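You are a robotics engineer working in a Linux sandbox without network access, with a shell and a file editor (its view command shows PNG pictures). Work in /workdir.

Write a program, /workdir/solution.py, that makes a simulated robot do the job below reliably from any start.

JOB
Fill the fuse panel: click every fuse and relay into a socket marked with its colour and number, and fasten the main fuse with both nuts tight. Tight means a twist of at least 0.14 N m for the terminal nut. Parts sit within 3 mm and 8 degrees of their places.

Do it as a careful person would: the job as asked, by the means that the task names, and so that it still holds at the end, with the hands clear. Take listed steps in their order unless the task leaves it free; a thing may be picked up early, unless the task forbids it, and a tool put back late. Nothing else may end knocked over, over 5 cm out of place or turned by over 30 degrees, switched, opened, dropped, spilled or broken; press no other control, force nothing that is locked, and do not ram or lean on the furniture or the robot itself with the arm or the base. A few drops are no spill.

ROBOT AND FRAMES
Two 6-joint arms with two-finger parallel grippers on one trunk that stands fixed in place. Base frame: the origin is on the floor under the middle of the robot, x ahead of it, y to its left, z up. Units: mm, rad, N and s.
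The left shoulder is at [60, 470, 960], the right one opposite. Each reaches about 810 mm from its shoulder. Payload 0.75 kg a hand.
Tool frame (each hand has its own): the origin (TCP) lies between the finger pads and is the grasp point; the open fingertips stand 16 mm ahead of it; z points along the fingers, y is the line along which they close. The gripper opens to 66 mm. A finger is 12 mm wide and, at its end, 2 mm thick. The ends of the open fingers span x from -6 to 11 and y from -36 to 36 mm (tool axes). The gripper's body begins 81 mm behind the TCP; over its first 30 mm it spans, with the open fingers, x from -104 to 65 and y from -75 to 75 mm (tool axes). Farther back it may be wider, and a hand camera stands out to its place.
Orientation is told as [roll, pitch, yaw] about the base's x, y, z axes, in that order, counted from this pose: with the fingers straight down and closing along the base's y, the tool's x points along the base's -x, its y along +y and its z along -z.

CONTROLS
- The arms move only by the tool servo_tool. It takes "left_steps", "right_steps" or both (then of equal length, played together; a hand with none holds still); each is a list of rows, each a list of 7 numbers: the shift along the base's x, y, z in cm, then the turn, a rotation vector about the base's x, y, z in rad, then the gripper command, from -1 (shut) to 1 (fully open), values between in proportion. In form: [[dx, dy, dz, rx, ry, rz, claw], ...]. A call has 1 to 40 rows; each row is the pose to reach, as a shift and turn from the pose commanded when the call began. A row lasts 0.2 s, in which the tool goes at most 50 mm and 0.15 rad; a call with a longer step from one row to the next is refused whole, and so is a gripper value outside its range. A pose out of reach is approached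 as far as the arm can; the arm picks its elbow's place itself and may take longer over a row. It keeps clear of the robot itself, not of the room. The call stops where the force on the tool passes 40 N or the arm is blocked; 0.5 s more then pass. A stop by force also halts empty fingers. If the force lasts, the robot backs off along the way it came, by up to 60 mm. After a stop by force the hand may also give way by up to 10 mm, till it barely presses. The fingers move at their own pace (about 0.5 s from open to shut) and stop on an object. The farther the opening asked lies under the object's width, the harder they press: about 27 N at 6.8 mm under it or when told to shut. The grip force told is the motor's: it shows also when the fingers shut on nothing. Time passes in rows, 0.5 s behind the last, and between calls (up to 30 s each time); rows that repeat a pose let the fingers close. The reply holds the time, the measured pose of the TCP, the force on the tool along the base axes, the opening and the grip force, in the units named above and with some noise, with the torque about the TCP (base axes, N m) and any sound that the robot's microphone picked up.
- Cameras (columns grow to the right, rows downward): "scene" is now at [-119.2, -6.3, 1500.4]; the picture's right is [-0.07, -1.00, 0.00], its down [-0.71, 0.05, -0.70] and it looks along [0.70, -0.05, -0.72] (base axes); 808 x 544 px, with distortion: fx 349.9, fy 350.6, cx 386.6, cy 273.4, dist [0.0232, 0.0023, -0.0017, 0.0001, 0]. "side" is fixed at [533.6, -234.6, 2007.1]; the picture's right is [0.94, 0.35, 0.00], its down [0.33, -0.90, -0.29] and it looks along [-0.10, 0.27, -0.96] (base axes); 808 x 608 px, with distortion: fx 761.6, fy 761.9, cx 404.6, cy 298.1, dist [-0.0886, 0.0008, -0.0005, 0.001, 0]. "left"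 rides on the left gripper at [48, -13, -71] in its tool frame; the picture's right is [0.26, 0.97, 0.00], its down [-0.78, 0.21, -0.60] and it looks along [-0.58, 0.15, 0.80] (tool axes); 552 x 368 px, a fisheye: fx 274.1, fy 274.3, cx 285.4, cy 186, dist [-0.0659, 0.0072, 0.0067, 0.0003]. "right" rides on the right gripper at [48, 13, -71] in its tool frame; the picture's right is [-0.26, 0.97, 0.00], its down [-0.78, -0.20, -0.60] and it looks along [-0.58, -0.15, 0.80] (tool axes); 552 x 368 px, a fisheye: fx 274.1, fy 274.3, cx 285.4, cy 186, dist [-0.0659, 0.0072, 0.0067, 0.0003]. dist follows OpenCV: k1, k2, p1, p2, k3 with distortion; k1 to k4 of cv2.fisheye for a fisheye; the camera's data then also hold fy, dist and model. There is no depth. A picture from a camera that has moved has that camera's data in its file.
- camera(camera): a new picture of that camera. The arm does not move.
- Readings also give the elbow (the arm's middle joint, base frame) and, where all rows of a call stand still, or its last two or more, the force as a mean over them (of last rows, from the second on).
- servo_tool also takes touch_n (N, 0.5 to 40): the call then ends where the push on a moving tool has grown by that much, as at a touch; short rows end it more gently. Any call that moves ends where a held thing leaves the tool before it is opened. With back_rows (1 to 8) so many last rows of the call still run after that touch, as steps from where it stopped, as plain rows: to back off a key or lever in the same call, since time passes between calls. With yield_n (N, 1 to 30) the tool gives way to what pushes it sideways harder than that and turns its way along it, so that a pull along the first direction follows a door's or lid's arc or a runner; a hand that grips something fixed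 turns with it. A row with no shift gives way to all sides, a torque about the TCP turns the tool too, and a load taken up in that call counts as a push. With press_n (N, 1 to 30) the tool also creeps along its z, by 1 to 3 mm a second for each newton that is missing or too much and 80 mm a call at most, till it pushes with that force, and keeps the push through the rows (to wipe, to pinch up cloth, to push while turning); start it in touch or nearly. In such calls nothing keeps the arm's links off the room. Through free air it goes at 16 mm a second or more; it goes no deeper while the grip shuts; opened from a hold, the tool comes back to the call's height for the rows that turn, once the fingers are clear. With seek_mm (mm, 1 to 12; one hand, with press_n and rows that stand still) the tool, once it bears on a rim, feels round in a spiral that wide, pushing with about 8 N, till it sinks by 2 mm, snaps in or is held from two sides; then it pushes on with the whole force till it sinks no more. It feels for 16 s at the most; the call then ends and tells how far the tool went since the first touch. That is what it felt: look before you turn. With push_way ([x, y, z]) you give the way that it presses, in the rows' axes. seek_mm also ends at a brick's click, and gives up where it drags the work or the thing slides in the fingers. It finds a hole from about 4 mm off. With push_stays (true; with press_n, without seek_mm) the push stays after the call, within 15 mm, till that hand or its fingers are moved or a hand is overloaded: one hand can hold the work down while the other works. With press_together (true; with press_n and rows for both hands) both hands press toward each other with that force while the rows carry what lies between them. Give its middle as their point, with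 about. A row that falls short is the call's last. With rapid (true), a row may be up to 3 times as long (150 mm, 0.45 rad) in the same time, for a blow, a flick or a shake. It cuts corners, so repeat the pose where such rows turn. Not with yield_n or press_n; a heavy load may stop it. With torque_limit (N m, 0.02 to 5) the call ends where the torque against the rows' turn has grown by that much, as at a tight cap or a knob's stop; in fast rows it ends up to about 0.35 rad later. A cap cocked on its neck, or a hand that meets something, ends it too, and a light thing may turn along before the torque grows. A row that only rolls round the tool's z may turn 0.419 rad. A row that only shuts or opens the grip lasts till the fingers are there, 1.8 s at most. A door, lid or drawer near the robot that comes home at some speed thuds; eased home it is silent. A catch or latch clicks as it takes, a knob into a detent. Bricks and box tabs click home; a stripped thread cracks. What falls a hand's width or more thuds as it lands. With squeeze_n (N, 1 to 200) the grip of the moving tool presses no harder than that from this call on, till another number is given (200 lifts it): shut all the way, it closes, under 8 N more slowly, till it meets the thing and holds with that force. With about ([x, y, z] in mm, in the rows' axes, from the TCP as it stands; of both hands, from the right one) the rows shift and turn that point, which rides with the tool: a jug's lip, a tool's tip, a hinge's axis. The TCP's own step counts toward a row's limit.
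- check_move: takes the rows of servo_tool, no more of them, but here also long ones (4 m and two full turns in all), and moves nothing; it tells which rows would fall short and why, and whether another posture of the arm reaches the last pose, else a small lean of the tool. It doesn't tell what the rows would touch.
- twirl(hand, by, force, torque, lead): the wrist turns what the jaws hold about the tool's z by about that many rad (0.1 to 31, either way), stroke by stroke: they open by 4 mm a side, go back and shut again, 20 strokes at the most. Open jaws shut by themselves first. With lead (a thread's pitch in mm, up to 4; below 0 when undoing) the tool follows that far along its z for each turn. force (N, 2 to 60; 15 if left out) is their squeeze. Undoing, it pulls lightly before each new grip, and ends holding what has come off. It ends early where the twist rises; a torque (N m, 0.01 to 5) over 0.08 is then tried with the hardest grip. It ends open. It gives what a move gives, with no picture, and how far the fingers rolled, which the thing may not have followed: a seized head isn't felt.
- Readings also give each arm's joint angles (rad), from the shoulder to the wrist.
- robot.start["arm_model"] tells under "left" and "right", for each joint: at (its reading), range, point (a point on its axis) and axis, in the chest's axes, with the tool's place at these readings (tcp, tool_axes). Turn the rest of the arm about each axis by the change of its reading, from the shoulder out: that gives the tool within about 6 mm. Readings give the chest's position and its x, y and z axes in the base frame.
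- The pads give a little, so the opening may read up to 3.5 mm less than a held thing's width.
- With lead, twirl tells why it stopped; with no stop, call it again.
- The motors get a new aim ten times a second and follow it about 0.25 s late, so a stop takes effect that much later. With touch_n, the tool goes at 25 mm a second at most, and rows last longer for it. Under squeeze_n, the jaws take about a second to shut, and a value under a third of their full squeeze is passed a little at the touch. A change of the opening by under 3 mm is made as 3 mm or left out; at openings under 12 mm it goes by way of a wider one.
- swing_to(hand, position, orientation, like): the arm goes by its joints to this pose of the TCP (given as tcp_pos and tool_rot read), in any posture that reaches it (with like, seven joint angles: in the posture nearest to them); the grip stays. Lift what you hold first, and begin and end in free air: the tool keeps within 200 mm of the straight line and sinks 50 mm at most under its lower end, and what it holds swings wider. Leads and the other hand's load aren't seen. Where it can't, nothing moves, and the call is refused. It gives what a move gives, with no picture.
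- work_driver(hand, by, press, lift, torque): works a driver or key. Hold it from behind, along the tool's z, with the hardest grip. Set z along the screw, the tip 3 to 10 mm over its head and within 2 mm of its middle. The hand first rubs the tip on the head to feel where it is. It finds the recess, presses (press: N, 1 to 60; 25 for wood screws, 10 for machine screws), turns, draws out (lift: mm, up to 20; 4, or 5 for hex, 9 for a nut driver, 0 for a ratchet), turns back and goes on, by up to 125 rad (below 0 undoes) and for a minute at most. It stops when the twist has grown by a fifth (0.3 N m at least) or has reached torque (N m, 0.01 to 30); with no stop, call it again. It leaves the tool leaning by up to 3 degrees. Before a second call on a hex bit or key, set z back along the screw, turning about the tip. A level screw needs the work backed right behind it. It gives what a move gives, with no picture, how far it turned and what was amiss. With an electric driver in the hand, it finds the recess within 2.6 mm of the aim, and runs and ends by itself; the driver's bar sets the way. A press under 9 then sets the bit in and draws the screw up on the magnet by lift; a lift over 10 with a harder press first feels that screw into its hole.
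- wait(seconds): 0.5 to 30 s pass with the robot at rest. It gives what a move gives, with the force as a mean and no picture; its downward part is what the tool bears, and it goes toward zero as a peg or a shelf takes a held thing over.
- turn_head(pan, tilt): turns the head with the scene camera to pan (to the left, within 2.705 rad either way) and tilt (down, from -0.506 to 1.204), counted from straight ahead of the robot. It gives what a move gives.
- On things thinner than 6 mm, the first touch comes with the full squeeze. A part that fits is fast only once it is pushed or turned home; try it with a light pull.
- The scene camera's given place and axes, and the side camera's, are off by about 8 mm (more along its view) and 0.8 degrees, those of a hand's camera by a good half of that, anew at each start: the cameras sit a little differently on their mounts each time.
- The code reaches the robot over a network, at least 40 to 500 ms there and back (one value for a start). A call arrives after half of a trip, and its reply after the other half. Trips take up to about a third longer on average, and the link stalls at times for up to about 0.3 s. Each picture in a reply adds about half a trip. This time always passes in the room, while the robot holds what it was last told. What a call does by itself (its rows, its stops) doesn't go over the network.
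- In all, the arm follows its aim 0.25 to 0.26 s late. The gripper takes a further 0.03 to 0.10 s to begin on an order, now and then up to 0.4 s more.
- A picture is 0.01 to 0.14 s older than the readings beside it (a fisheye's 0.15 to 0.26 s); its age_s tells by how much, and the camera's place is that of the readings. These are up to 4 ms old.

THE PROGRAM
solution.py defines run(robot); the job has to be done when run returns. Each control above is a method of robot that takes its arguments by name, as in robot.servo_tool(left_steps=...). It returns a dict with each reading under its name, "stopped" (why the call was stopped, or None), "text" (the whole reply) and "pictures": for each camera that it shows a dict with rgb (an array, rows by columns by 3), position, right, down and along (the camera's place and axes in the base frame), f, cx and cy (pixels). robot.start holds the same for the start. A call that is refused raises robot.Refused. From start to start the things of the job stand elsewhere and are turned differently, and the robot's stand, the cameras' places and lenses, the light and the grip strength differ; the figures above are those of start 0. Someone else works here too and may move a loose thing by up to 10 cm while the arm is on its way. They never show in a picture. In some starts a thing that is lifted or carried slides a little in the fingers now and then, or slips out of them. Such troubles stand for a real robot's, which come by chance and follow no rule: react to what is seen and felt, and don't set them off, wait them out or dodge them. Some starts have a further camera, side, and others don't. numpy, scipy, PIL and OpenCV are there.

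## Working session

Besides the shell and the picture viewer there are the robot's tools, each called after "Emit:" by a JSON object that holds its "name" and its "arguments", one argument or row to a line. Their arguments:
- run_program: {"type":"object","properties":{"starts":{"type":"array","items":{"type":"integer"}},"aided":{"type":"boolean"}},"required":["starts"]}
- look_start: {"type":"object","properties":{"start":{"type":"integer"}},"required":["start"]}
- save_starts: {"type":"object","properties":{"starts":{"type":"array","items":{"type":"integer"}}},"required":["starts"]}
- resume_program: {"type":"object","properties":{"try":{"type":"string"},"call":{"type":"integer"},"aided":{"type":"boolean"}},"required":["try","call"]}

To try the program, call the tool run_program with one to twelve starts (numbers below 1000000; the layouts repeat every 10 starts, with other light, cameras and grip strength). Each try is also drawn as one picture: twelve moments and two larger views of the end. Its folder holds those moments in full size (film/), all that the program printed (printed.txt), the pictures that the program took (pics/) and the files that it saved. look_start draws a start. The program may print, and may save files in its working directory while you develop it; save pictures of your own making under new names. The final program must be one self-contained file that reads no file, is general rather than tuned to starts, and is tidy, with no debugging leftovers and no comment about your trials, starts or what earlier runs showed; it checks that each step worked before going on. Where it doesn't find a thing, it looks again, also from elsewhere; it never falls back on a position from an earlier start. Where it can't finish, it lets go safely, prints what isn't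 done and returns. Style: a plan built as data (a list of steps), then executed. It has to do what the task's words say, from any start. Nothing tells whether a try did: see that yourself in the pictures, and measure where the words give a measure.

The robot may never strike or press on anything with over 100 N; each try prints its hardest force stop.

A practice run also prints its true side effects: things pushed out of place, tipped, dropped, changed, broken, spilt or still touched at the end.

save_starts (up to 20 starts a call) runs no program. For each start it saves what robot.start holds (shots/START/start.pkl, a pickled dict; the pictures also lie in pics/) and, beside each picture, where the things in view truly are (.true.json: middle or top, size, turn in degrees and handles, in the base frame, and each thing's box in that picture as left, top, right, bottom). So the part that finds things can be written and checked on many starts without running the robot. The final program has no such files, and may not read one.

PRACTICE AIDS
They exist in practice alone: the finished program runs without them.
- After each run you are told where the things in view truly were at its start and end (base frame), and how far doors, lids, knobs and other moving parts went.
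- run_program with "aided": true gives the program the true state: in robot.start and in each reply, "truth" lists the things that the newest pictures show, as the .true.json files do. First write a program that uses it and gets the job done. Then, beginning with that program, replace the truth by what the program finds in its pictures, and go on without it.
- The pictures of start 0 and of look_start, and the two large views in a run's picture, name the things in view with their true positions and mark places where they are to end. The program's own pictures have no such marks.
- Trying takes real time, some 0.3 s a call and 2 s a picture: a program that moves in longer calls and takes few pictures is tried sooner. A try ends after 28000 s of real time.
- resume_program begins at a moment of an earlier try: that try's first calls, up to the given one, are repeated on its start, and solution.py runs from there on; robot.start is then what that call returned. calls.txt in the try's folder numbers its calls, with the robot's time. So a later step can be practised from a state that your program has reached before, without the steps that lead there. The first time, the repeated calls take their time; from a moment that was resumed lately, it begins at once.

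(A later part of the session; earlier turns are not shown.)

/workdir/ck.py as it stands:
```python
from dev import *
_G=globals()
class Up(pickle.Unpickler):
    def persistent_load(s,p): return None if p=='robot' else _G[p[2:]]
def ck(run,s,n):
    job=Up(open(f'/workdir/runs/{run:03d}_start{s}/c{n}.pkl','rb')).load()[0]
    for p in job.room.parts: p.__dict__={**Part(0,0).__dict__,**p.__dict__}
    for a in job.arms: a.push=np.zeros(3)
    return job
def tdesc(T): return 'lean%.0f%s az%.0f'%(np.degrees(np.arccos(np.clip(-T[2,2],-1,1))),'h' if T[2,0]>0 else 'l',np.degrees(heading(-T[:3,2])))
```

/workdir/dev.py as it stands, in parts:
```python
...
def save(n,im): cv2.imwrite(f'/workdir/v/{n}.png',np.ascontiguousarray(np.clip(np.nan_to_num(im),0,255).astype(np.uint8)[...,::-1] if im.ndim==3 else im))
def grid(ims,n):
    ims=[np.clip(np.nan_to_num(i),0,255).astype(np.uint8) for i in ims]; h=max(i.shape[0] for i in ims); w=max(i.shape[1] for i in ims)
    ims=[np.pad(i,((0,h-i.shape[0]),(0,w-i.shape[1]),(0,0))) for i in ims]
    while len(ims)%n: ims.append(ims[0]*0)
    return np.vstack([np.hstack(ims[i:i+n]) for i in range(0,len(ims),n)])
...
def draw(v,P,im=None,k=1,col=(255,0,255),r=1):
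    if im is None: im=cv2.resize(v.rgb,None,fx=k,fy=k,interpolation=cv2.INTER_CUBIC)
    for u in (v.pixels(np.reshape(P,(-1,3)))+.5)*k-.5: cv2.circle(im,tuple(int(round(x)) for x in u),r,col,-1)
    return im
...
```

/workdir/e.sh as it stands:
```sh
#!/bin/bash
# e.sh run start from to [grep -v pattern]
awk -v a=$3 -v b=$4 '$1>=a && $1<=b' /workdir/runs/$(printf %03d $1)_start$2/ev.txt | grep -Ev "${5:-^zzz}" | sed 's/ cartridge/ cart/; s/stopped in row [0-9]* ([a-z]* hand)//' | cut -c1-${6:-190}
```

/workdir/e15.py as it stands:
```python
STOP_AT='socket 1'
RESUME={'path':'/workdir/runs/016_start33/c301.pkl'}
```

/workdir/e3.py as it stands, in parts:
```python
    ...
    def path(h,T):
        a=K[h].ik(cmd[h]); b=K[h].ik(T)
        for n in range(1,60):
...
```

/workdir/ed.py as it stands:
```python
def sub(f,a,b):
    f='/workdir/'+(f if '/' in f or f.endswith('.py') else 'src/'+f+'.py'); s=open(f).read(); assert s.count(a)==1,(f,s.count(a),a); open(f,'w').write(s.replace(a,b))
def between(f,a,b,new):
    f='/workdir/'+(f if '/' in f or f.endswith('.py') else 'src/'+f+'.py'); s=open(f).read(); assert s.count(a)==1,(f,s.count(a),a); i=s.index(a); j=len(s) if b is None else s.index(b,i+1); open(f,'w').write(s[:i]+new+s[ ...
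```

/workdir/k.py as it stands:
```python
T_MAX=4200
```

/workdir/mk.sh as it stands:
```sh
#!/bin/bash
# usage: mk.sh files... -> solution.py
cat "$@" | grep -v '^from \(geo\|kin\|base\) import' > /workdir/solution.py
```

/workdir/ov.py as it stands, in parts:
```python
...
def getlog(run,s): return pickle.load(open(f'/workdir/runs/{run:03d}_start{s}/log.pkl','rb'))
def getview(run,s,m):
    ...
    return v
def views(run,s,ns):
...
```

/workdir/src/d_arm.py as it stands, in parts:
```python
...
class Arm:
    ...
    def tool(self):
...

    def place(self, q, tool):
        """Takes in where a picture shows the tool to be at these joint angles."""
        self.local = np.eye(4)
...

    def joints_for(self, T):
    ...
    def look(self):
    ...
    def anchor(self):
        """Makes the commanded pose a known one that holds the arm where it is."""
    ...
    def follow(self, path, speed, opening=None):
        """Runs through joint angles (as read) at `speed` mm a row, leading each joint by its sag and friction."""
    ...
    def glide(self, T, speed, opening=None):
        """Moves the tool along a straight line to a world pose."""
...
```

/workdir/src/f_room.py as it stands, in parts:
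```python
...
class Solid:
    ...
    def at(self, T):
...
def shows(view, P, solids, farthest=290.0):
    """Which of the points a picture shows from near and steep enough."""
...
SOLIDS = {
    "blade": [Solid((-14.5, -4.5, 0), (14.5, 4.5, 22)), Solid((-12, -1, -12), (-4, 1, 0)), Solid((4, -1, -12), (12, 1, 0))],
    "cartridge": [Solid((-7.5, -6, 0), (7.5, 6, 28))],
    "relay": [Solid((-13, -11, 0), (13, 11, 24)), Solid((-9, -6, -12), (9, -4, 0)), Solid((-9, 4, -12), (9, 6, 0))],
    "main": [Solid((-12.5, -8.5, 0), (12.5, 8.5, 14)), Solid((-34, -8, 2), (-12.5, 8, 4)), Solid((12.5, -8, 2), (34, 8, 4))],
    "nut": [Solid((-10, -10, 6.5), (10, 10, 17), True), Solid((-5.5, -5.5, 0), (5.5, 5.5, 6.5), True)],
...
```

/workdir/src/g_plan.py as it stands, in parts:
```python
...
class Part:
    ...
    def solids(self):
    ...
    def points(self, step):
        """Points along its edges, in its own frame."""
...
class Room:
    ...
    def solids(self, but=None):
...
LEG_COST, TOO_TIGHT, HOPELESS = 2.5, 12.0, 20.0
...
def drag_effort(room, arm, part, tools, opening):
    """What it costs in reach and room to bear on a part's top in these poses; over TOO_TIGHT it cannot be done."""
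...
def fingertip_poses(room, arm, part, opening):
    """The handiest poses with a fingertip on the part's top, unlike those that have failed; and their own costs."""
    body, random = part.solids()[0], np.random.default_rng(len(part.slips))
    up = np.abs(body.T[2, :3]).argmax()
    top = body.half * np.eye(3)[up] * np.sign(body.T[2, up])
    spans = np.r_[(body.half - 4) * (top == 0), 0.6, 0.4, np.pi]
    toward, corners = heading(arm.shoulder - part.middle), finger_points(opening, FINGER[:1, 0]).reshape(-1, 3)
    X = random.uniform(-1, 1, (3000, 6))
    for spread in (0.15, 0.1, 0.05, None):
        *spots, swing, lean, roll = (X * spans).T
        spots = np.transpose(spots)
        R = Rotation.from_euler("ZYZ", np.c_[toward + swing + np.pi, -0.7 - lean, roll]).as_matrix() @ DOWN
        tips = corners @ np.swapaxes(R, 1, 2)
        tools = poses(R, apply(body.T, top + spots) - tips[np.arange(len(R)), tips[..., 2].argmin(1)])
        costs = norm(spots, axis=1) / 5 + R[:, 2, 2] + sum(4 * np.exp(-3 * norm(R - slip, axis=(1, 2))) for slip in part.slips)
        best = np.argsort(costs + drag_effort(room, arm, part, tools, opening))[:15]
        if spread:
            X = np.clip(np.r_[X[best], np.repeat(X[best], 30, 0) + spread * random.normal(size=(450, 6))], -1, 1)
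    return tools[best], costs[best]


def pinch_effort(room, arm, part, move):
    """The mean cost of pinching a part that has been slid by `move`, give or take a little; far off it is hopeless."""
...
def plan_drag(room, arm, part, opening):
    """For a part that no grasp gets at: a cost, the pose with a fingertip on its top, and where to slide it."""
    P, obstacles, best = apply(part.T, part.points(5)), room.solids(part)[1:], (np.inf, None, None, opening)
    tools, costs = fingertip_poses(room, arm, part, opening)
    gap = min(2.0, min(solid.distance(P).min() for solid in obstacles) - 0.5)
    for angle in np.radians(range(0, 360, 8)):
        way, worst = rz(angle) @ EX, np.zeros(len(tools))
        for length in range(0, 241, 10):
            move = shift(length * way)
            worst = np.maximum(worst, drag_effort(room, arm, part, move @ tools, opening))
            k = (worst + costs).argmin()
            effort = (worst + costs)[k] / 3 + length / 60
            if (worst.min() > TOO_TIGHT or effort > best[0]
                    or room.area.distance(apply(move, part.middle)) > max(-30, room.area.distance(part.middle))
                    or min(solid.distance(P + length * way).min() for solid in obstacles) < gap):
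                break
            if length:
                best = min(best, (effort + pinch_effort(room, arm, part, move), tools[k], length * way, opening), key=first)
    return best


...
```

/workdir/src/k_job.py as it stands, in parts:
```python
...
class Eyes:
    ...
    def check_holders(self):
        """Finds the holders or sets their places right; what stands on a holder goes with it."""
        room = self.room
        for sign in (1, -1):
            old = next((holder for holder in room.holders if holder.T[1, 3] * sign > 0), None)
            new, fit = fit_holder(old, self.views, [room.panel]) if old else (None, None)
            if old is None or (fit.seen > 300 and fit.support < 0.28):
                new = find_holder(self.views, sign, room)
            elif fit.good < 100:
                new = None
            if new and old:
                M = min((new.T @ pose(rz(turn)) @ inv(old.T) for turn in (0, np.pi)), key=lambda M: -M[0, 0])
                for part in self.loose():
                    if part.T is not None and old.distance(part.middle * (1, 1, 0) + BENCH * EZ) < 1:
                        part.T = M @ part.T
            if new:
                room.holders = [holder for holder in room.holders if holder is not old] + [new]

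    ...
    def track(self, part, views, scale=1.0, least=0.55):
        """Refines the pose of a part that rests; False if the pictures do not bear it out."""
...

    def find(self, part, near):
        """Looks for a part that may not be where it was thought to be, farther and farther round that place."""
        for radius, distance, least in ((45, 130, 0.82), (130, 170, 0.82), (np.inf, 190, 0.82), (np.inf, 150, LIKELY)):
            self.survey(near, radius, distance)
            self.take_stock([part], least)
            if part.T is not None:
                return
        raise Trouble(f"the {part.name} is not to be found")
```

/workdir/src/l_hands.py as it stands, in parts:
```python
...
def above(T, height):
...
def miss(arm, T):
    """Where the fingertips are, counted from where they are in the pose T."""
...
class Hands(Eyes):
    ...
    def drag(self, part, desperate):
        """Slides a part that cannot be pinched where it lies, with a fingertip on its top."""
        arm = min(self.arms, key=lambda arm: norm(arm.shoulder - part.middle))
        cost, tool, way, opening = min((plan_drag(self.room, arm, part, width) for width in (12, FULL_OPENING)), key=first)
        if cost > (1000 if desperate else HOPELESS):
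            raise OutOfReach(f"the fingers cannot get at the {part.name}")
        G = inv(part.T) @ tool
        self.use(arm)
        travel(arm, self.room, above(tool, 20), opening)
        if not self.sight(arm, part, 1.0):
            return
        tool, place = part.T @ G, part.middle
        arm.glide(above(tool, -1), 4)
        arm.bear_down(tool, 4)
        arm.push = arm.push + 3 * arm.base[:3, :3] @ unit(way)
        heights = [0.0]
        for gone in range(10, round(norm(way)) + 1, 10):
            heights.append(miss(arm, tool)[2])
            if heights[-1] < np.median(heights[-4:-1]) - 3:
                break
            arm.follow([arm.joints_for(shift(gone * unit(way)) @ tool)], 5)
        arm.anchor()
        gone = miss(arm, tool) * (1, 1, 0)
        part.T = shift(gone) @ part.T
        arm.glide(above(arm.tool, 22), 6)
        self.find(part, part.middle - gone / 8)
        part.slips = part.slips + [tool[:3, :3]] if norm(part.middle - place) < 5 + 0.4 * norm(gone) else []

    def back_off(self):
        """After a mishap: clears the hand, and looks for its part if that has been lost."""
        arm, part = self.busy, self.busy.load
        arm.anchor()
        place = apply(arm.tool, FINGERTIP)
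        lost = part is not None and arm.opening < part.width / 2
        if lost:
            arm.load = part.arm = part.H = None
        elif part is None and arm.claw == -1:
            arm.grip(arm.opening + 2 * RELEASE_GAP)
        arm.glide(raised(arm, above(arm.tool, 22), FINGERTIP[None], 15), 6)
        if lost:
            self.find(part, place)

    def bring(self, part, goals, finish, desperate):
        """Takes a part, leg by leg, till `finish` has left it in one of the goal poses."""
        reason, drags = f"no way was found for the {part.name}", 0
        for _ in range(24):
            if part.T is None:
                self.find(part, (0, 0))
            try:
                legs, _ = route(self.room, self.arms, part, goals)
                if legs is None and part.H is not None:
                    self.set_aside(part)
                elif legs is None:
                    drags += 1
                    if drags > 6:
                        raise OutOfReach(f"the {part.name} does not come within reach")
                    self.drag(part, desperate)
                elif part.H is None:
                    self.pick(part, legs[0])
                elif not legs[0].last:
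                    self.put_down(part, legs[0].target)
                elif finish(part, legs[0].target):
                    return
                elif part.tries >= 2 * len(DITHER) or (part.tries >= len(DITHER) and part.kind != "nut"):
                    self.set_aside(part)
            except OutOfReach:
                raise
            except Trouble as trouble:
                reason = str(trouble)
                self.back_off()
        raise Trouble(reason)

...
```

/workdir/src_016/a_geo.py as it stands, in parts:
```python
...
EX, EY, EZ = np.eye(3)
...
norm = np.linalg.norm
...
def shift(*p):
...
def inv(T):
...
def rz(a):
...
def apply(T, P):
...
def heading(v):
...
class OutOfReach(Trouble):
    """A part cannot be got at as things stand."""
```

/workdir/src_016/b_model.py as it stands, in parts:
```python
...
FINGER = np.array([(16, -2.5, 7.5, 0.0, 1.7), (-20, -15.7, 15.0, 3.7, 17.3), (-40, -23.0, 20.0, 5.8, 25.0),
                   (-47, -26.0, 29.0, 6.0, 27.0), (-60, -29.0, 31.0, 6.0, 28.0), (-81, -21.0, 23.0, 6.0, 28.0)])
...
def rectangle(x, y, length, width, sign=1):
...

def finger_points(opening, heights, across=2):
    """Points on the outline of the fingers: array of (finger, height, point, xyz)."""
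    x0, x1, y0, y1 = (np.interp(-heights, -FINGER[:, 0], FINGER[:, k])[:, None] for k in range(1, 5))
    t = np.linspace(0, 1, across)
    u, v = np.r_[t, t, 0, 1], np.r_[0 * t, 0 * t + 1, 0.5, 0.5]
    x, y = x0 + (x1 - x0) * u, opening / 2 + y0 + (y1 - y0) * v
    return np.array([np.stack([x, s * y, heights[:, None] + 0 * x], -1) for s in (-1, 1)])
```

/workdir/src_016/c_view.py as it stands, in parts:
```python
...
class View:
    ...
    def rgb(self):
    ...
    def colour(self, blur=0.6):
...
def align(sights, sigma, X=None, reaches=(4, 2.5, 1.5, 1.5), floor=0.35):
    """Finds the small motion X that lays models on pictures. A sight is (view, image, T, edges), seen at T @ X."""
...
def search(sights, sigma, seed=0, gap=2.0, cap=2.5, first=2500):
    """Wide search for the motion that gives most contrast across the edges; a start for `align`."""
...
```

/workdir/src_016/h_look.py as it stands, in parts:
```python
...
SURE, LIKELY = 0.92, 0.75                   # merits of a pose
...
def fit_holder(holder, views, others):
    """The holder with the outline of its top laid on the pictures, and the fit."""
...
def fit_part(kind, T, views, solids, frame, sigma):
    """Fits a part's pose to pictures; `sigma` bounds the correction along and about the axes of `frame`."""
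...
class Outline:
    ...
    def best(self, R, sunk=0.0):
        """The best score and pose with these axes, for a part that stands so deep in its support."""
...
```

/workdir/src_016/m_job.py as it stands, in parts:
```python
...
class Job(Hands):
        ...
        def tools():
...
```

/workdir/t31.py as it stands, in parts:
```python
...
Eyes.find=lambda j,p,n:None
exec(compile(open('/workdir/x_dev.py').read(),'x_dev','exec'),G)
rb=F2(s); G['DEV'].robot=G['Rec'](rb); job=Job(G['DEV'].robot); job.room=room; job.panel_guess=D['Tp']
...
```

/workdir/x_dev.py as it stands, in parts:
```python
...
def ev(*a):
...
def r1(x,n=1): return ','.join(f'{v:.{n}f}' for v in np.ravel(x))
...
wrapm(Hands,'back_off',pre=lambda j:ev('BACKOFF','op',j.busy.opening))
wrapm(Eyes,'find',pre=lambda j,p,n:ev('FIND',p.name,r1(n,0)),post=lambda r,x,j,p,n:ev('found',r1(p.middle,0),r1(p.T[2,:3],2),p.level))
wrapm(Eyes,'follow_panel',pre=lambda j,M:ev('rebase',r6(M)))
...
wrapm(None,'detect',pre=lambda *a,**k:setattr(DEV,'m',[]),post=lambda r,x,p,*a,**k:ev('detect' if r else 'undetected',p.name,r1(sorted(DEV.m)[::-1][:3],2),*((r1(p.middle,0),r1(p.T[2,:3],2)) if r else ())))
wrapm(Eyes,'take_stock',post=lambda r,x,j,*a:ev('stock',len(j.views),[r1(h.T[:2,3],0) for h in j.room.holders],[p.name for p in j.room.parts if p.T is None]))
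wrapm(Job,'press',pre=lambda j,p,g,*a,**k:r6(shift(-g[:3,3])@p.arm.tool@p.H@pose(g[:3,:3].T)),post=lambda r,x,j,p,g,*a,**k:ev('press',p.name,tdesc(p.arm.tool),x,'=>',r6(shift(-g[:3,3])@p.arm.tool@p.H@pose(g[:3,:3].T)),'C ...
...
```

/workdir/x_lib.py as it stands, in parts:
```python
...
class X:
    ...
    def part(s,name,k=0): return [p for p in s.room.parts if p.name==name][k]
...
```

View /workdir/v/o.png

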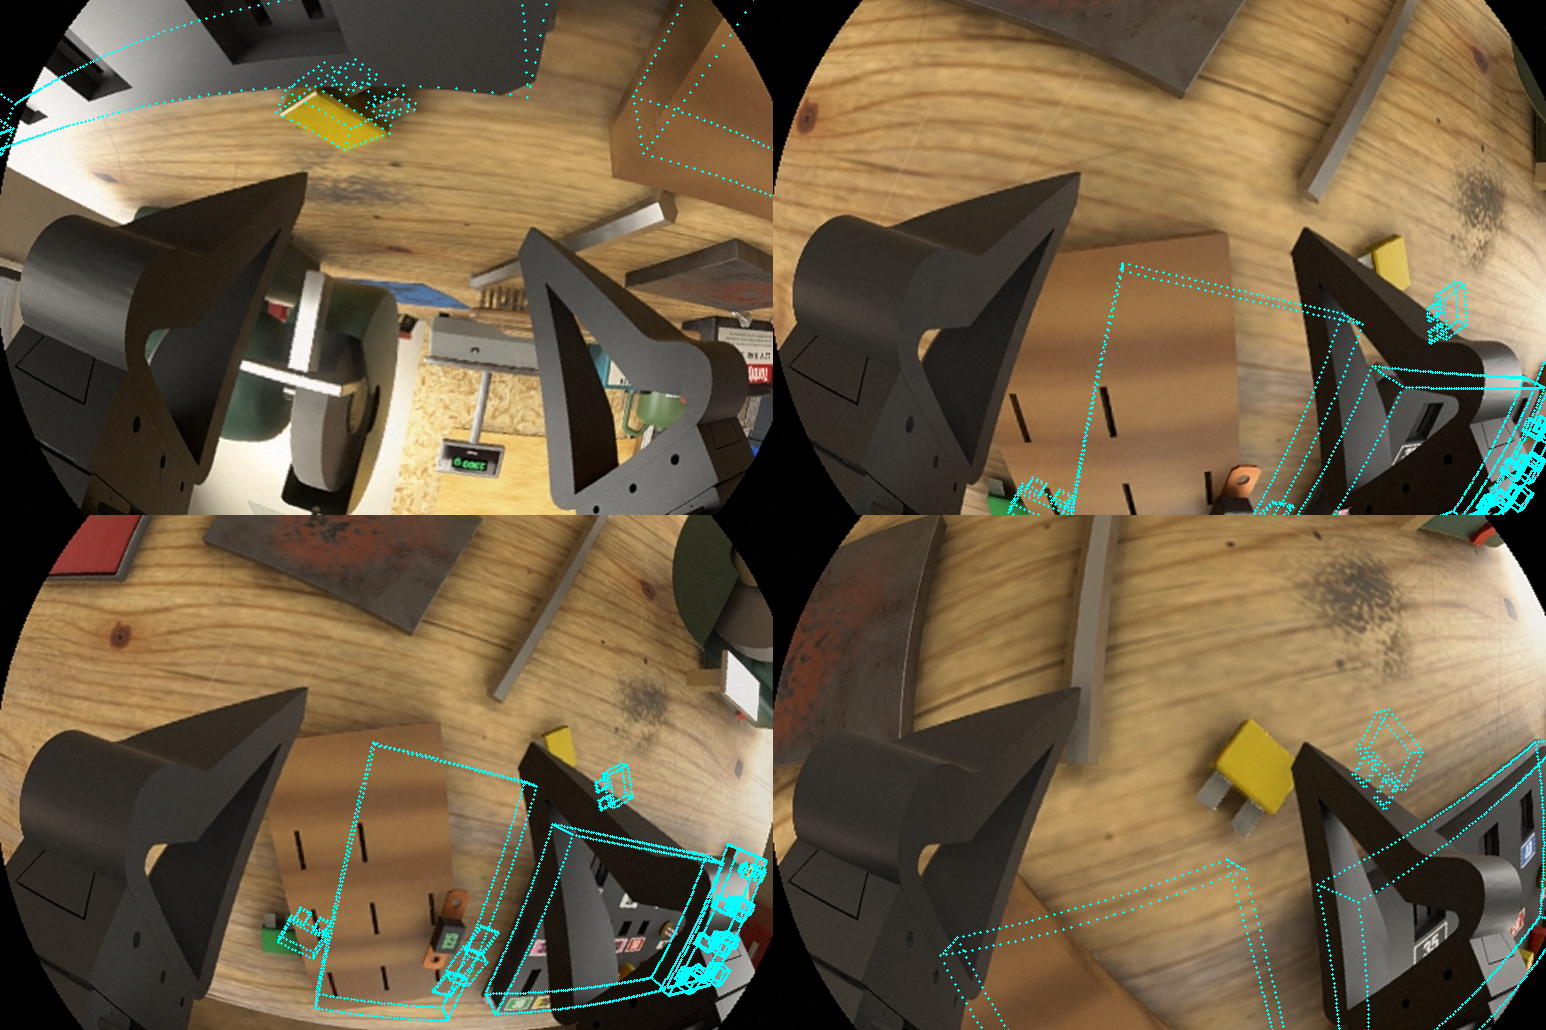

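```bash
cd /workdir && sed -n 85,192p src/c_view.py; sed -n 75,142p src/f_room.py
```

```text
        image[self.hidden] = np.nan
        return image

    def grey(self, blur=0.6):
        return self.feature(self.rgb.mean(2), blur)

    def colour(self, blur=0.6):
        return self.feature(self.rgb, blur)


def ground(xs, ys, z):
    x, y = np.meshgrid(xs, ys, indexing="ij")
    return np.stack([x, y, np.full(x.shape, float(z))], -1)


def normals(view, T, edges):
    """Pixels of the edge points and their outward normals in the picture."""
    P = apply(T, edges[:, 0])
    at = view.project(P)
    along = view.project(P + 0.1 * edges[:, 1] @ T[:3, :3].T) - at
    out = view.project(P + 0.1 * edges[:, 2] @ T[:3, :3].T) - at
    n = unit(along[:, ::-1] * (1, -1))
    return at, n * np.where((n * out).sum(1) < 0, -1, 1)[:, None]


def find_steps(image, at, n, reach):
    """Offset and height of the clearest step along each normal: a fall in a one-channel image, else any change."""
    s = np.arange(-reach - 1, reach + 1.01, 0.5)
    values = sample(image, at[:, None] + n[:, None] * s[None, :, None])
    step = values[:, :-2] - values[:, 2:]
    if step.ndim == 3:
        step = norm(step, axis=2) / np.sqrt(step.shape[2])
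    seen = np.isfinite(step).all(1) & (values.reshape(len(at), -1) < GLARE).any(1)
    step = np.nan_to_num(step)
    inner = step[:, 1:-1]
    peak = (inner >= step[:, :-2]) & (inner >= step[:, 2:])
    i = (inner * peak * np.exp(-0.5 * (s[2:-2] / reach) ** 2)).argmax(1) + 1
    k = np.arange(len(i))
    low, top, high = step[k, i - 1], step[k, i], step[k, i + 1]
    offset = s[1:-1][i] + 0.5 * np.clip(0.5 * (low - high) / np.minimum(low - 2 * top + high, -1e-6), -1, 1)
    return offset, np.where(seen, top * peak[k, i - 1], np.nan)


class Fit:
    """Result of `align`: correction X, its information matrix, and how many edge points bear it out."""

    def __init__(self, X, information, good, seen):
        self.X, self.information, self.good, self.seen = X, information, good, seen
        self.support = good / max(seen, 1)


def align(sights, sigma, X=None, reaches=(4, 2.5, 1.5, 1.5), floor=0.35):
    """Finds the small motion X that lays models on pictures. A sight is (view, image, T, edges), seen at T @ X."""
    X, sights = np.eye(4) if X is None else X, [sight for sight in sights if len(sight[3])]
    if not sights:
        return Fit(X, np.zeros((6, 6)), 0, 0)
    prior = np.diag(np.r_[1 / np.asarray(sigma, float) ** 2, 1 / 0.25 ** 2])
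    swell = 0.0
    for reach in reaches:
        found, seen = [], 0
        for view, image, T, edges in sights:
            at, n = normals(view, T @ X, edges)
            offset, height = find_steps(image, at, n, reach)
            ok = np.nan_to_num(height) > floor
            seen += np.isfinite(height).sum()
            found.append((view, T, edges[ok, 0], (at + n * offset[:, None])[ok], n[ok], height[ok]))
        for _ in range(3):
            rows, misses, weights = [], [], []
            for view, T, P, target, n, height in found:
                Q = apply(T @ X, P)
                at = view.project(Q)
                G = np.stack([((view.project(Q + 0.01 * d) - at) * n).sum(1) / 0.01 for d in (T @ X)[:3, :3].T], 1)
                rows.append(np.c_[G, np.cross(P, G), np.ones(len(P))])
                misses.append(((at - target) * n).sum(1) + swell)
                weights.append(np.minimum(1, height / (3 * floor)))
            J, miss = np.concatenate(rows), np.concatenate(misses)
            w = np.concatenate(weights) / (1 + (4 * miss / reach) ** 2) / 0.45 ** 2
            H = J.T @ (J * w[:, None])
            step = -np.linalg.solve(H + prior, J.T @ (w * miss) + prior @ np.r_[untwist(X), swell])
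            X, swell = X @ twist(step), swell + step[6]
    information = H[:6, :6] - np.outer(H[:6, 6], H[:6, 6]) / (H[6, 6] + prior[6, 6])
    return Fit(X, information, int((np.abs(miss) < 0.8).sum()), int(seen))


def search(sights, sigma, seed=0, gap=2.0, cap=2.5, first=2500):
    """Wide search for the motion that gives most contrast across the edges; a start for `align`."""
    rng = np.random.default_rng(seed)
    sigma = np.asarray(sigma, float)
    outward = [normals(view, T, edges)[1] for view, _, T, edges in sights]
    best, spread = np.zeros(6), np.eye(6)
    for turn in range(7):
        tries = best + rng.normal(size=(first if turn == 0 else 400, 6)) @ spread.T
        tries[0] = best
        R = Rotation.from_rotvec(tries[:, 3:] * sigma[3:]).as_matrix()
        score = -0.5 * cap * (tries ** 2).sum(1)
        for (view, image, T, edges), n in zip(sights, outward):
            at = view.project(apply(T, edges[:, 0] @ R.transpose(0, 2, 1) + (tries[:, :3] * sigma[:3])[:, None]))
            half = n * gap * (1.3 - 0.1 * turn)
            step = sample(image, at - half) - sample(image, at + half)
            if step.ndim == 3:
                step = norm(step, axis=2) / np.sqrt(step.shape[2])
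            score += np.nan_to_num(np.clip(step, -cap, cap), nan=0.2 * cap).sum(1)
        top = tries[np.argsort(-score)[:20]]
        best = top[0]
        spread = np.linalg.cholesky(0.7 * (top - best).T @ (top - best) / len(top) + 0.1 * spread @ spread.T)
    return twist(best * sigma)


                wall, lid = unit(eye - p) @ out * half[2], unit(eye - p)[2] * end * half[0]
                if max(wall, lid) > 0 and not 0 < min(wall, lid) < 0.7:
                    spec.append((p - np.cross(EZ, out), p + np.cross(EZ, out), out + end * EZ, 1))
        else:
            for k, s, t in itertools.product(range(3), (-1, 1), (-1, 1)):
                along, u, v = np.roll(np.eye(3), -k, 0) * [[1], [s], [t]]
                p, length = (u + v) * half, half[k] - 1.2
                sight = unit(eye - p)
                widths = 2 * sight @ u * abs(v @ half), 2 * sight @ v * abs(u @ half)
                if length > 0.5 and max(widths) > 0 and not 0 < min(widths) < 1.4:
                    count = int(2 * length * norm(np.cross(sight, along)) / step + 0.7)
                    spec.append((p - length * along, p + length * along, u + v, count))
        return moved(self.T, lines(spec))


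def in_sight(eye, P, solids, grow=-0.6):
    free = np.ones(P.shape[:-1], bool)
    for solid in solids:
        free &= solid.entry(eye, P, grow) > 1
    return free


def past_fingers(view, P):
    """Which of the points close to a hand its camera sees past the fingers."""
    Q = apply(view.mount @ view.T, P)[:, None]
    x, y, z = np.moveaxis(Q + (view.mount[:3, 3] - Q) * np.linspace(0.005, 0.7, 40)[:, None], -1, 0)
    x0, x1, y0, y1 = (np.interp(-z, -FINGER[:, 0], FINGER[:, k]) for k in range(1, 5))
    y = np.abs(y) - view.opening / 2
    return ~((z < 17) & (x > x0 - 1) & (x < x1 + 1) & (y > y0 - 0.8) & (y < y1 + 1)).any(1)


def shows(view, P, solids, farthest=290.0):
    """Which of the points a picture shows from near and steep enough."""
    ray = P - view.eye
    clear = sample(view.hidden.astype(np.float32), view.pixels(P)) == 0
    return clear & (norm(ray, axis=-1) < farthest) & (unit(ray)[..., 2] < -0.55) & in_sight(view.eye, P, solids)


def numerals(length, width, z):
    """Edge points that most pairs of digits have on the box round them; outward is into the ink."""
    spec = []
    for s, t in itertools.product((-1, 1), (-1, 1)):
        x, y = s * length / 2, t * width / 2
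        spec += [((0.28 * x, y, z), (0.68 * x, y, z), (0, -t, 0), 3), ((x, 0.2 * y, z), (x, 0.65 * y, z), (-s, 0, 0), 2)]
    return lines(spec)


def part_edges(kind, eye):
    """The edges of a part that an eye at this place in the part's frame can see."""
    edges = [solid.edges(eye) for solid in SOLIDS[kind]]
    if kind in MARKS and unit(eye - MARKS[kind][0, 0])[2] > 0.35:
        edges.append(MARKS[kind])
    edges = np.concatenate(edges)
    return edges[in_sight(eye, edges[:, 0], SOLIDS[kind], -0.4)]


SOLIDS = {
    "blade": [Solid((-14.5, -4.5, 0), (14.5, 4.5, 22)), Solid((-12, -1, -12), (-4, 1, 0)), Solid((4, -1, -12), (12, 1, 0))],
    "cartridge": [Solid((-7.5, -6, 0), (7.5, 6, 28))],
    "relay": [Solid((-13, -11, 0), (13, 11, 24)), Solid((-9, -6, -12), (9, -4, 0)), Solid((-9, 4, -12), (9, 6, 0))],
    "main": [Solid((-12.5, -8.5, 0), (12.5, 8.5, 14)), Solid((-34, -8, 2), (-12.5, 8, 4)), Solid((12.5, -8, 2), (34, 8, 4))],
    "nut": [Solid((-10, -10, 6.5), (10, 10, 17), True), Solid((-5.5, -5.5, 0), (5.5, 5.5, 6.5), True)],
}
# What shows on the top of a part: its number, or its holes.
MARKS = {"cartridge": numerals(8.3, 7.7, 28), "relay": numerals(17.2, 15.7, 24), "nut": circle(0, 0, 17, -3.2, 14),
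         "main": np.concatenate([circle(x, 0, 4, -3.3, 14) for x in (-25, 25)])}
```

```bash
cd /workdir && ls runs | tr '\n' ' '; df -h . | tail -1; cat > t68.py <<'E'
from ov import *
from ck import ck
run,s=int(sys.argv[1]),int(sys.argv[2]); last=int(sys.argv[3]) if len(sys.argv)>3 else 9999
cs=sorted(int(os.path.basename(f)[1:-4]) for f in glob.glob(f'/workdir/runs/{run:03d}_start{s}/c*.pkl'))
c0=next(c for c in cs if len(ck(run,s,c).room.holders)==2); room=ck(run,s,c0).room
L=getlog(run,s); H=list(room.holders); tt=0; cnt=0
def refit(holder,views,others):
    T, edges = holder.T @ shift(0, 0, holder.half[2]), rectangle(0, 0, *2 * holder.half[:2])
    sights=[(v,v.colour(0.8),v.T@T,edges[shows(v,apply(T,edges[:,0]),others)]) for v in views]
    sights=[x for x in sights if len(x[3])]
    if sum(len(x[3]) for x in sights)<25: return None
    fit=align(sights,(2.5,2.5,.01,1e-4,1e-4,.02),reaches=(7,5,3,2,2),floor=.2); wide=None
    if fit.support<0.6:
        sig=(12,12,.01,1e-4,1e-4,.1)
        wide=align(sights,sig,search(sights,sig,gap=3,cap=0.8),(5,3,2,2),.2)
    return T,fit,wide
for m in L['V']:
    if m['n']<=c0 or m['n']>last or 'parts' not in m: continue
    v=getview(run,s,m); others=[room.panel]+[so.at(T) for k,c,T in m['parts'] for so in SOLIDS[k]]
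    for i,h in enumerate(H):
        t=time.time(); r=refit(h,[v],others); tt+=time.time()-t; cnt+=1
        if r is None: continue
        T,f,w=r
        d=lambda f:'%d/%d (%.1f,%.1f,%.1f)'%(f.good,f.seen,*f.X[:2,3],np.degrees(heading(f.X[:3,0])))
        if w is not None and w.good>1.3*f.good+5 or norm(f.X[:2,3])>2.5: print(m['n'],i,d(f),'' if w is None else d(w))
print(tt,cnt)
E
python t68.py 16 33 301 | head -70
```

```text
002_start0 003_start0 004_start0 004_start14 005_start0 005_start14 005_start3 005_start8 006_start0 006_start1 006_start3 006_start6 007_start1 008_start4 008_start8 009_start0 009_start8 010_start8 011_start8 012_start0 012_start1 012_start2 012_start3 012_start4 012_start5 012_start6 012_start7 012_start8 012_start9 013_start1 013_start2 013_start4 014_start20 014_start21 014_start22 014_start23 014_start24 014_start25 014_start26 014_start27 014_start28 014_start29 015_start30 015_start33 015_start34 015_start35 015_start37 015_start38 016_start33 016_start35 017_start33 018_start33 019_start33 020_start33 021_start33 022_start33 023_start33 024_start33 025_start33 026_start33 027_start33 028_start33 /dev/vda        252G  5.1G   77G   7% /
161 0 90/102 (3.3,0.1,-0.5) 
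163 0 75/80 (3.2,-0.0,-0.5) 
167 0 89/101 (4.5,-0.5,-0.4) 
186 0 50/62 (5.2,-0.6,-0.9) 
191 0 71/111 (2.5,-3.2,0.0) 
193 0 60/87 (1.2,-3.5,-0.0) 
197 0 102/115 (6.7,-2.1,-0.3) 
209 0 6/32 (-0.0,-1.7,-0.2) 27/33 (-9.8,-1.3,0.0)
215 0 0/28 (0.0,0.0,0.0) 23/28 (-9.7,-0.0,0.0)
223 0 93/100 (5.6,-1.3,-0.3) 
225 0 76/79 (5.6,-1.1,-0.2) 
229 0 87/99 (6.5,-1.8,-0.4) 
255 0 82/99 (7.7,-1.2,-0.3) 
257 0 62/69 (8.2,-1.3,-0.4) 
261 0 57/100 (-4.0,-1.6,-0.5) 84/98 (8.9,-1.6,-0.4)
280 0 42/60 (-2.2,-2.6,-0.5) 
285 0 69/81 (8.7,-3.9,0.2) 
287 0 54/68 (8.2,-4.3,0.3) 
291 0 53/88 (-5.1,-5.3,0.2) 
1.494840145111084 96
```

```bash
cd /workdir && python - <<'E'
from ed import *
between('h_look','def fit_holder(','def fit_part(','''def fit_holder(holder, views, others):
    """The holder with the outline of its top laid on the pictures, and the fit."""
    T, edges = holder.T @ shift(0, 0, holder.half[2]), rectangle(0, 0, *2 * holder.half[:2])
    visible = [shows(view, apply(T, edges[:, 0]), others) for view in views]
    sights = [(view, view.colour(0.8), view.T @ T, edges[some]) for view, some in zip(views, visible) if some.sum() > 10]
    fit = align(sights, (2.5, 2.5, 0.01, 1e-4, 1e-4, 0.02), reaches=(7, 5, 3, 2, 2), floor=0.2)
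    if fit.seen > 50 and fit.support < 0.6:
        sigma = (12, 12, 0.01, 1e-4, 1e-4, 0.1)
        wide = align(sights, sigma, search(sights, sigma, gap=3, cap=0.8), (5, 3, 2, 2), 0.2)
        fit = wide if wide.good > 1.3 * fit.good + 5 and wide.support > 0.55 else fit
    return holder.at(T @ fit.X @ inv(T)), fit


''')
E
cat > t68.py <<'E'
from ov import *
from ck import ck
for rs in sys.argv[1:]:
  run,s=map(int,rs.split(':'))
  cs=sorted(int(os.path.basename(f)[1:-4]) for f in glob.glob(f'/workdir/runs/{run:03d}_start{s}/c*.pkl'))
  c0=next(c for c in cs if len(ck(run,s,c).room.holders)==2); room=ck(run,s,c0).room
  L=getlog(run,s); H=sorted(room.holders,key=lambda h:-h.T[1,3]); H0=list(H); shown=list(H); out=[[],[]]; bad=[[],[]]; n=[0,0]
  for m in L['V']:
    if m['n']<=c0 or 'parts' not in m: continue
    v=getview(run,s,m); others=[room.panel]+[so.at(T) for k,c,T in m['parts'] for so in SOLIDS[k]]
    for i,h in enumerate(H):
        new,f=fit_holder(h,[v],others)
        if f.good>45 and f.support>.7:
            H[i]=new; n[i]+=1
            if norm(new.points(999)-shown[i].points(999),axis=1).max()>4:
                X=inv(H0[i].T)@new.T; shown[i]=new; out[i].append('%d:%.0f,%.0f,%.0f'%(m['n'],*X[:2,3],np.degrees(heading(X[:3,0]))))
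        elif f.seen>80 and f.support<.3: bad[i].append(m['n'])
  for i in (0,1): print(rs,i,n[i],' '.join(out[i][:16]),'BAD',bad[i][:8])
E
time python t68.py 16:33 16:35 15:30 15:34 15:37 15:38 14:21 14:22 14:26 14:29 2>&1 | cut -c1-300
```

```text
16:33 0 25 167:4,-1,-0 191:2,-3,0 197:7,-2,-0 287:9,-4,0 323:17,-34,-0 375:5,0,2 782:9,4,3 BAD [365, 367, 369, 371]
16:33 1 23 522:4,1,0 555:-0,-0,0 632:6,1,1 666:12,-0,-1 668:16,-0,-1 828:9,-1,-1 BAD []
16:35 0 19  BAD [219]
16:35 1 33 615:-3,2,-0 621:-4,5,0 627:-10,18,0 644:18,22,1 BAD [638, 640, 654, 656, 660, 671, 677, 686]
15:30 0 25 339:-4,-0,0 791:-0,-6,-0 BAD []
15:30 1 33 543:4,1,0 554:-1,-0,0 589:4,0,-0 648:8,2,0 652:8,2,0 669:6,2,1 764:5,0,1 BAD []
15:34 0 13  BAD []
15:34 1 33 531:2,-2,-1 629:1,4,-1 631:1,7,-2 638:0,14,-3 857:12,-3,-1 BAD []
15:37 0 29 469:-3,-1,0 832:-1,-0,0 BAD []
15:37 1 19 578:-5,0,-0 620:-12,1,-0 639:-1,-1,-0 BAD []
15:38 0 25  BAD []
15:38 1 33 534:4,-1,-0 558:0,0,-0 684:-3,3,-1 718:-2,2,-1 726:2,-6,-1 BAD []
Traceback (most recent call last):
  File "/workdir/t68.py", line 6, in <module>
    c0=next(c for c in cs if len(ck(run,s,c).room.holders)==2); room=ck(run,s,c0).room
StopIteration
real	1m1.362s
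user	0m58.790s
sys	0m1.691s
```

```bash
cd /workdir && cat > t67.py <<'E'
from ov import *
from ck import ck
run,s,c=int(sys.argv[1]),int(sys.argv[2]),int(sys.argv[3])
cs=sorted(int(os.path.basename(f)[1:-4]) for f in glob.glob(f'/workdir/runs/{run:03d}_start{s}/c*.pkl'))
job=ck(run,s,min(x for x in cs if x>=c))
ims=[]
for v in views(run,s,[int(x) for x in sys.argv[4:]]):
    im=v.rgb.copy()
    P=np.concatenate([apply(h.T@shift(0,0,h.half[2]),rectangle(0,0,*2*h.half[:2])[:,0]) for h in job.room.holders]); P=P[apply(v.T,P)[:,2]>5]; draw(v,P,im,1,(0,255,255),1); cv2.putText(im,str(v.n),(5,20),0,.7,(255,255,255),2); ims.append(im)
save('o',grid(ims,3))
E
./e.sh 16 35 590 690 'gauge|press|HEARD' 130 | head -50; python t67.py 16 35 100 613 621 627 638 644 660
```

```text
594 1255 release pink cart 9.1,20.0,-7.2 -4.5,-2.9,0.8
596 1258 STEP click a cart into socket 11
596 1258 pick green cart right 12 -79,-226,-10 lean24h az-172 sl57 -> -16,-105,0 lean24h az-150 
599 1268 track green cart 35/39 -1.6,0.7,0.9 0.0,-0.0,-2.5 panel 111/111 -0.1,-0.7,0.3
601 1269 track green cart 33/44 0.2,0.1,-1.4 -0.0,-0.0,-0.0 panel 85/85 -0.6,0.7,-0.1
602 1271 TROUBLE the fingers do not get down to the green cart
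602 1271 BACKOFF op 30.0
604 1273 pick green cart right 12 -80,-225,-11 lean24h az-175 sl60 -> -16,-105,0 lean24h az-150 
606 1275 track green cart 33/44 -0.2,0.1,0.9 -0.0,-0.0,-1.6 panel 118/118 0.2,-0.2,-0.1
608 1276 track green cart 33/44 0.0,0.0,0.6 -0.0,-0.0,-0.4 panel 92/92 -0.4,0.1,1.3
610 1280 grip op 11.0 F 27.7 -80.2,-226.5,-1.6
612 1281 put green cart -16,-105,0 lean24h az-150
616 1287 release green cart -17.4,-105.0,0.1 0.1,0.1,30.0
618 1290 pick green cart left 15 -17,-105,14 lean33h az120 sl36 -> 7,50,-11 lean33h az90 last
621 1301 track green cart 37/46 0.0,1.7,1.9 -0.0,-0.0,0.1 panel 98/98 0.2,1.3,0.0
623 1303 track green cart 41/52 0.0,0.3,1.4 0.1,0.1,0.3 panel 71/71 -1.4,-2.2,-0.9
625 1305 grip op 14.1 F 27.4 -17.3,-103.7,23.3
633 1317 release green cart 8.4,49.5,-6.9 -3.6,-3.1,0.9
635 1320 STEP click a cart into socket 10
635 1320 pick yellow cart right 12 34,-261,-11 lean24h az-173 sl70 -> -16,-105,0 lean24h az-150 
638 1331 track yellow cart 37/39 -2.0,0.2,0.5 0.0,-0.0,-1.0 
640 1332 track yellow cart 35/39 -1.4,-0.7,-0.3 0.0,-0.0,0.3 
642 1335 grip op 11.0 F 27.9 32.7,-261.7,-3.9
644 1337 put yellow cart -16,-105,0 lean24h az-150
649 1343 release yellow cart -14.3,-104.0,0.9 0.2,-0.7,29.9
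651 1346 pick yellow cart left 15 -14,-104,14 lean33h az120 sl35 -> 7,79,-11 lean33h az90 last
654 1357 track yellow cart 54/58 -0.1,1.2,0.8 0.0,-0.1,-0.4 panel 90/90 0.9,2.7,0.2
656 1359 track yellow cart 49/52 0.1,0.0,0.2 0.0,-0.1,0.1 panel 74/74 -2.1,-2.2,-0.1
658 1362 grip op 14.1 F 27.8 -14.5,-104.3,19.0
666 1379 release yellow cart 8.4,77.8,-10.2 -3.2,-2.1,0.4
668 1381 STEP click a cart into socket 9
668 1381 pick pink cart right 12 -20,-267,-11 lean24h az-174 sl56 -> -16,-105,0 lean24h az-150 
671 1392 track pink cart 32/39 -3.2,1.0,0.2 -0.0,-0.0,-0.5 panel 41/41 -0.4,-0.0,0.2
673 1393 track pink cart 28/39 -0.2,-0.9,-0.7 -0.0,-0.0,0.3 
675 1396 grip op 11.0 F 27.8 -19.8,-267.4,-7.9
677 1398 put pink cart -16,-105,0 lean24h az-150
681 1404 release pink cart -15.7,-101.8,-1.0 0.1,-0.7,30.5
683 1406 pick pink cart left 15 -16,-102,14 lean33h az120 sl37 -> 7,108,-11 lean33h az90 last
686 1418 track pink cart 45/51 0.3,2.2,0.6 -0.1,-0.1,1.2 panel 94/94 1.6,2.5,0.7
688 1419 track pink cart 41/53 0.5,3.4,-0.3 0.3,0.0,-0.4 panel 52/75 2.3,0.8,1.0
690 1422 grip op 14.1 F 28.4 -14.5,-96.6,20.3Traceback (most recent call last):
  File "/workdir/t67.py", line 7, in <module>
    for v in views(run,s,[int(x) for x in sys.argv[4:]]):
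             ~~~~~^^^^^^^^^^^^^^^^^^^^^^^^^^^^^^^^^^^^^^
  File "/workdir/ov.py", line 12, in views
    L=getlog(run,s); M={m['n']:m for m in L['V']}; return [getview(run,s,M[n]) for n in ns]
                                                                         ~^^^
KeyError: 613
```

View /workdir/v/o.png

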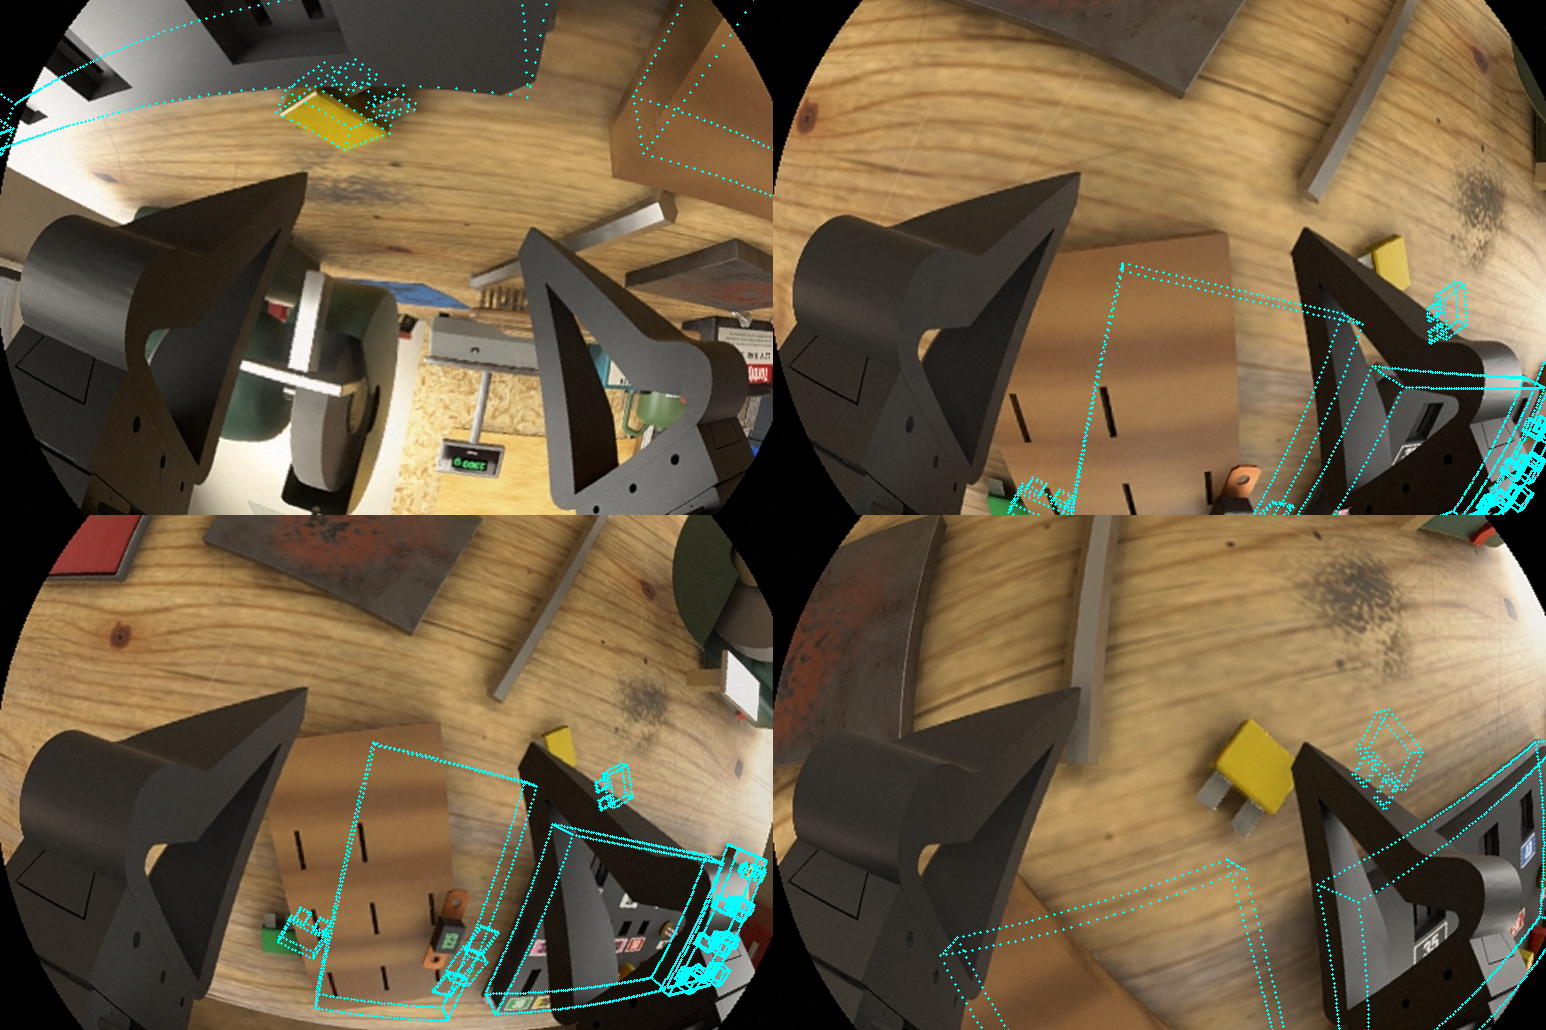

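```bash
cd /workdir && python - <<'E'
from ed import *
between('l_hands',"        heights = [0.0]\n","    def back_off",'''        for share in np.linspace(0, 1, int(norm(way) / 15) + 2)[1:]:
            start = arm.tool
            arm.follow([arm.joints_for(shift(share * way) @ tool)], 5)
            part.T = shift(miss(arm, start) * (1, 1, 0)) @ part.T
            if (not self.track(part, [self.look(arm)], 1.2)
                    or part.solids()[0].distance(apply(arm.tool, tip_corners(opening))).min() > 3):
                break
        arm.anchor()
        arm.glide(above(arm.tool, 22), 6)
        self.find(part, part.middle, closely=False)
        part.slips = part.slips + [tool[:3, :3]] if norm(part.middle - place) < 10 else []

''')
sub('l_hands','''"""Slides a part that cannot be pinched where it lies, with a fingertip on its top."""''','''"""Slides a part that cannot be pinched where it lies, with a fingertip on its top, for as long as it follows."""''')
sub('l_hands','''        reason, drags = f"no way was found for the {part.name}", 0
        for _ in range(24):''','''        reason, surveyed = f"no way was found for the {part.name}", False
        for _ in range(30):''')
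sub('l_hands','''                elif legs is None:
                    drags += 1
                    if drags > 6:
                        raise OutOfReach(f"the {part.name} does not come within reach")
                    self.drag(part, desperate)
''','''                elif legs is None and not surveyed:
                    surveyed = True
                    self.find(part, part.middle, closely=False)
                elif legs is None:
                    self.drag(part, desperate)
''')
sub('l_hands','''        if cost > (1000 if desperate else HOPELESS):
''','''        if cost > (1000 if desperate else HOPELESS) or len(part.slips) % 5 == 4:
            part.slips = part.slips[:3]
''')
sub('k_job','''    def find(self, part, near):
        """Looks for a part that may not be where it was thought to be, farther and farther round that place."""
        for radius, distance, least in ((45, 130, 0.82), (130, 170, 0.82), (np.inf, 190, 0.82), (np.inf, 150, LIKELY)):
''','''    def find(self, part, near, closely=True):
        """Looks for a part that may not be where it was thought to be, farther and farther round that place."""
        rounds = (45, 130, 0.82), (130, 170, 0.82), (np.inf, 190, 0.82), (np.inf, 150, LIKELY)
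        for radius, distance, least in rounds[not closely:]:
''')
sub('k_job',"(fit.seen > 300 and fit.support < 0.28)","(fit.seen > 150 and fit.support < 0.28)")
sub('b_model','''def finger_points(''','''def tip_corners(opening):
    return finger_points(opening, FINGER[:1, 0]).reshape(-1, 3)


def finger_points(''')
sub('g_plan',"finger_points(opening, FINGER[:1, 0]).reshape(-1, 3)","tip_corners(opening)")
between('g_plan',"        way, worst = rz(angle) @ EX, np.zeros(len(tools))","            if length:",'''        way, efforts = rz(angle) @ EX, []
        for length in range(0, 241, 10):
            move = shift(length * way)
            efforts.append(drag_effort(room, arm, part, move @ tools, opening))
            worst = np.max(efforts, 0)
            totals = np.where(worst < TOO_TIGHT, (worst + costs) / 3 + np.sum(efforts, 0) / 15 + length / 60, np.inf)
            if (totals.min() >= best[0]
                    or room.area.distance(apply(move, part.middle)) > max(-30, room.area.distance(part.middle))
                    or min(solid.distance(P + length * way).min() for solid in obstacles) < gap):
                break
''')
sub('g_plan',"                best = min(best, (effort + pinch_effort(room, arm, part, move), tools[k], length * way, opening), key=first)",
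"                total = totals.min() + pinch_effort(room, arm, part, move)\n                best = min(best, (total, tools[totals.argmin()], length * way, opening), key=first)")
sub('x_dev.py',"pre=lambda j,p,n:ev('FIND',p.name,r1(n,0)),post=lambda r,x,j,p,n:","pre=lambda j,p,n,**k:ev('FIND',p.name,r1(n,0)),post=lambda r,x,j,p,n,**k:")
sub('x_dev.py',"[r1(h.T[:2,3],0) for h in j.room.holders]","[r1(h.T[:2,3],0)+'@%.0f'%np.degrees(heading(h.T[:3,0])) for h in j.room.holders]")
E
./mk.sh src/*.py x_dev.py k.py e15.py
```

```text
(no output)
```

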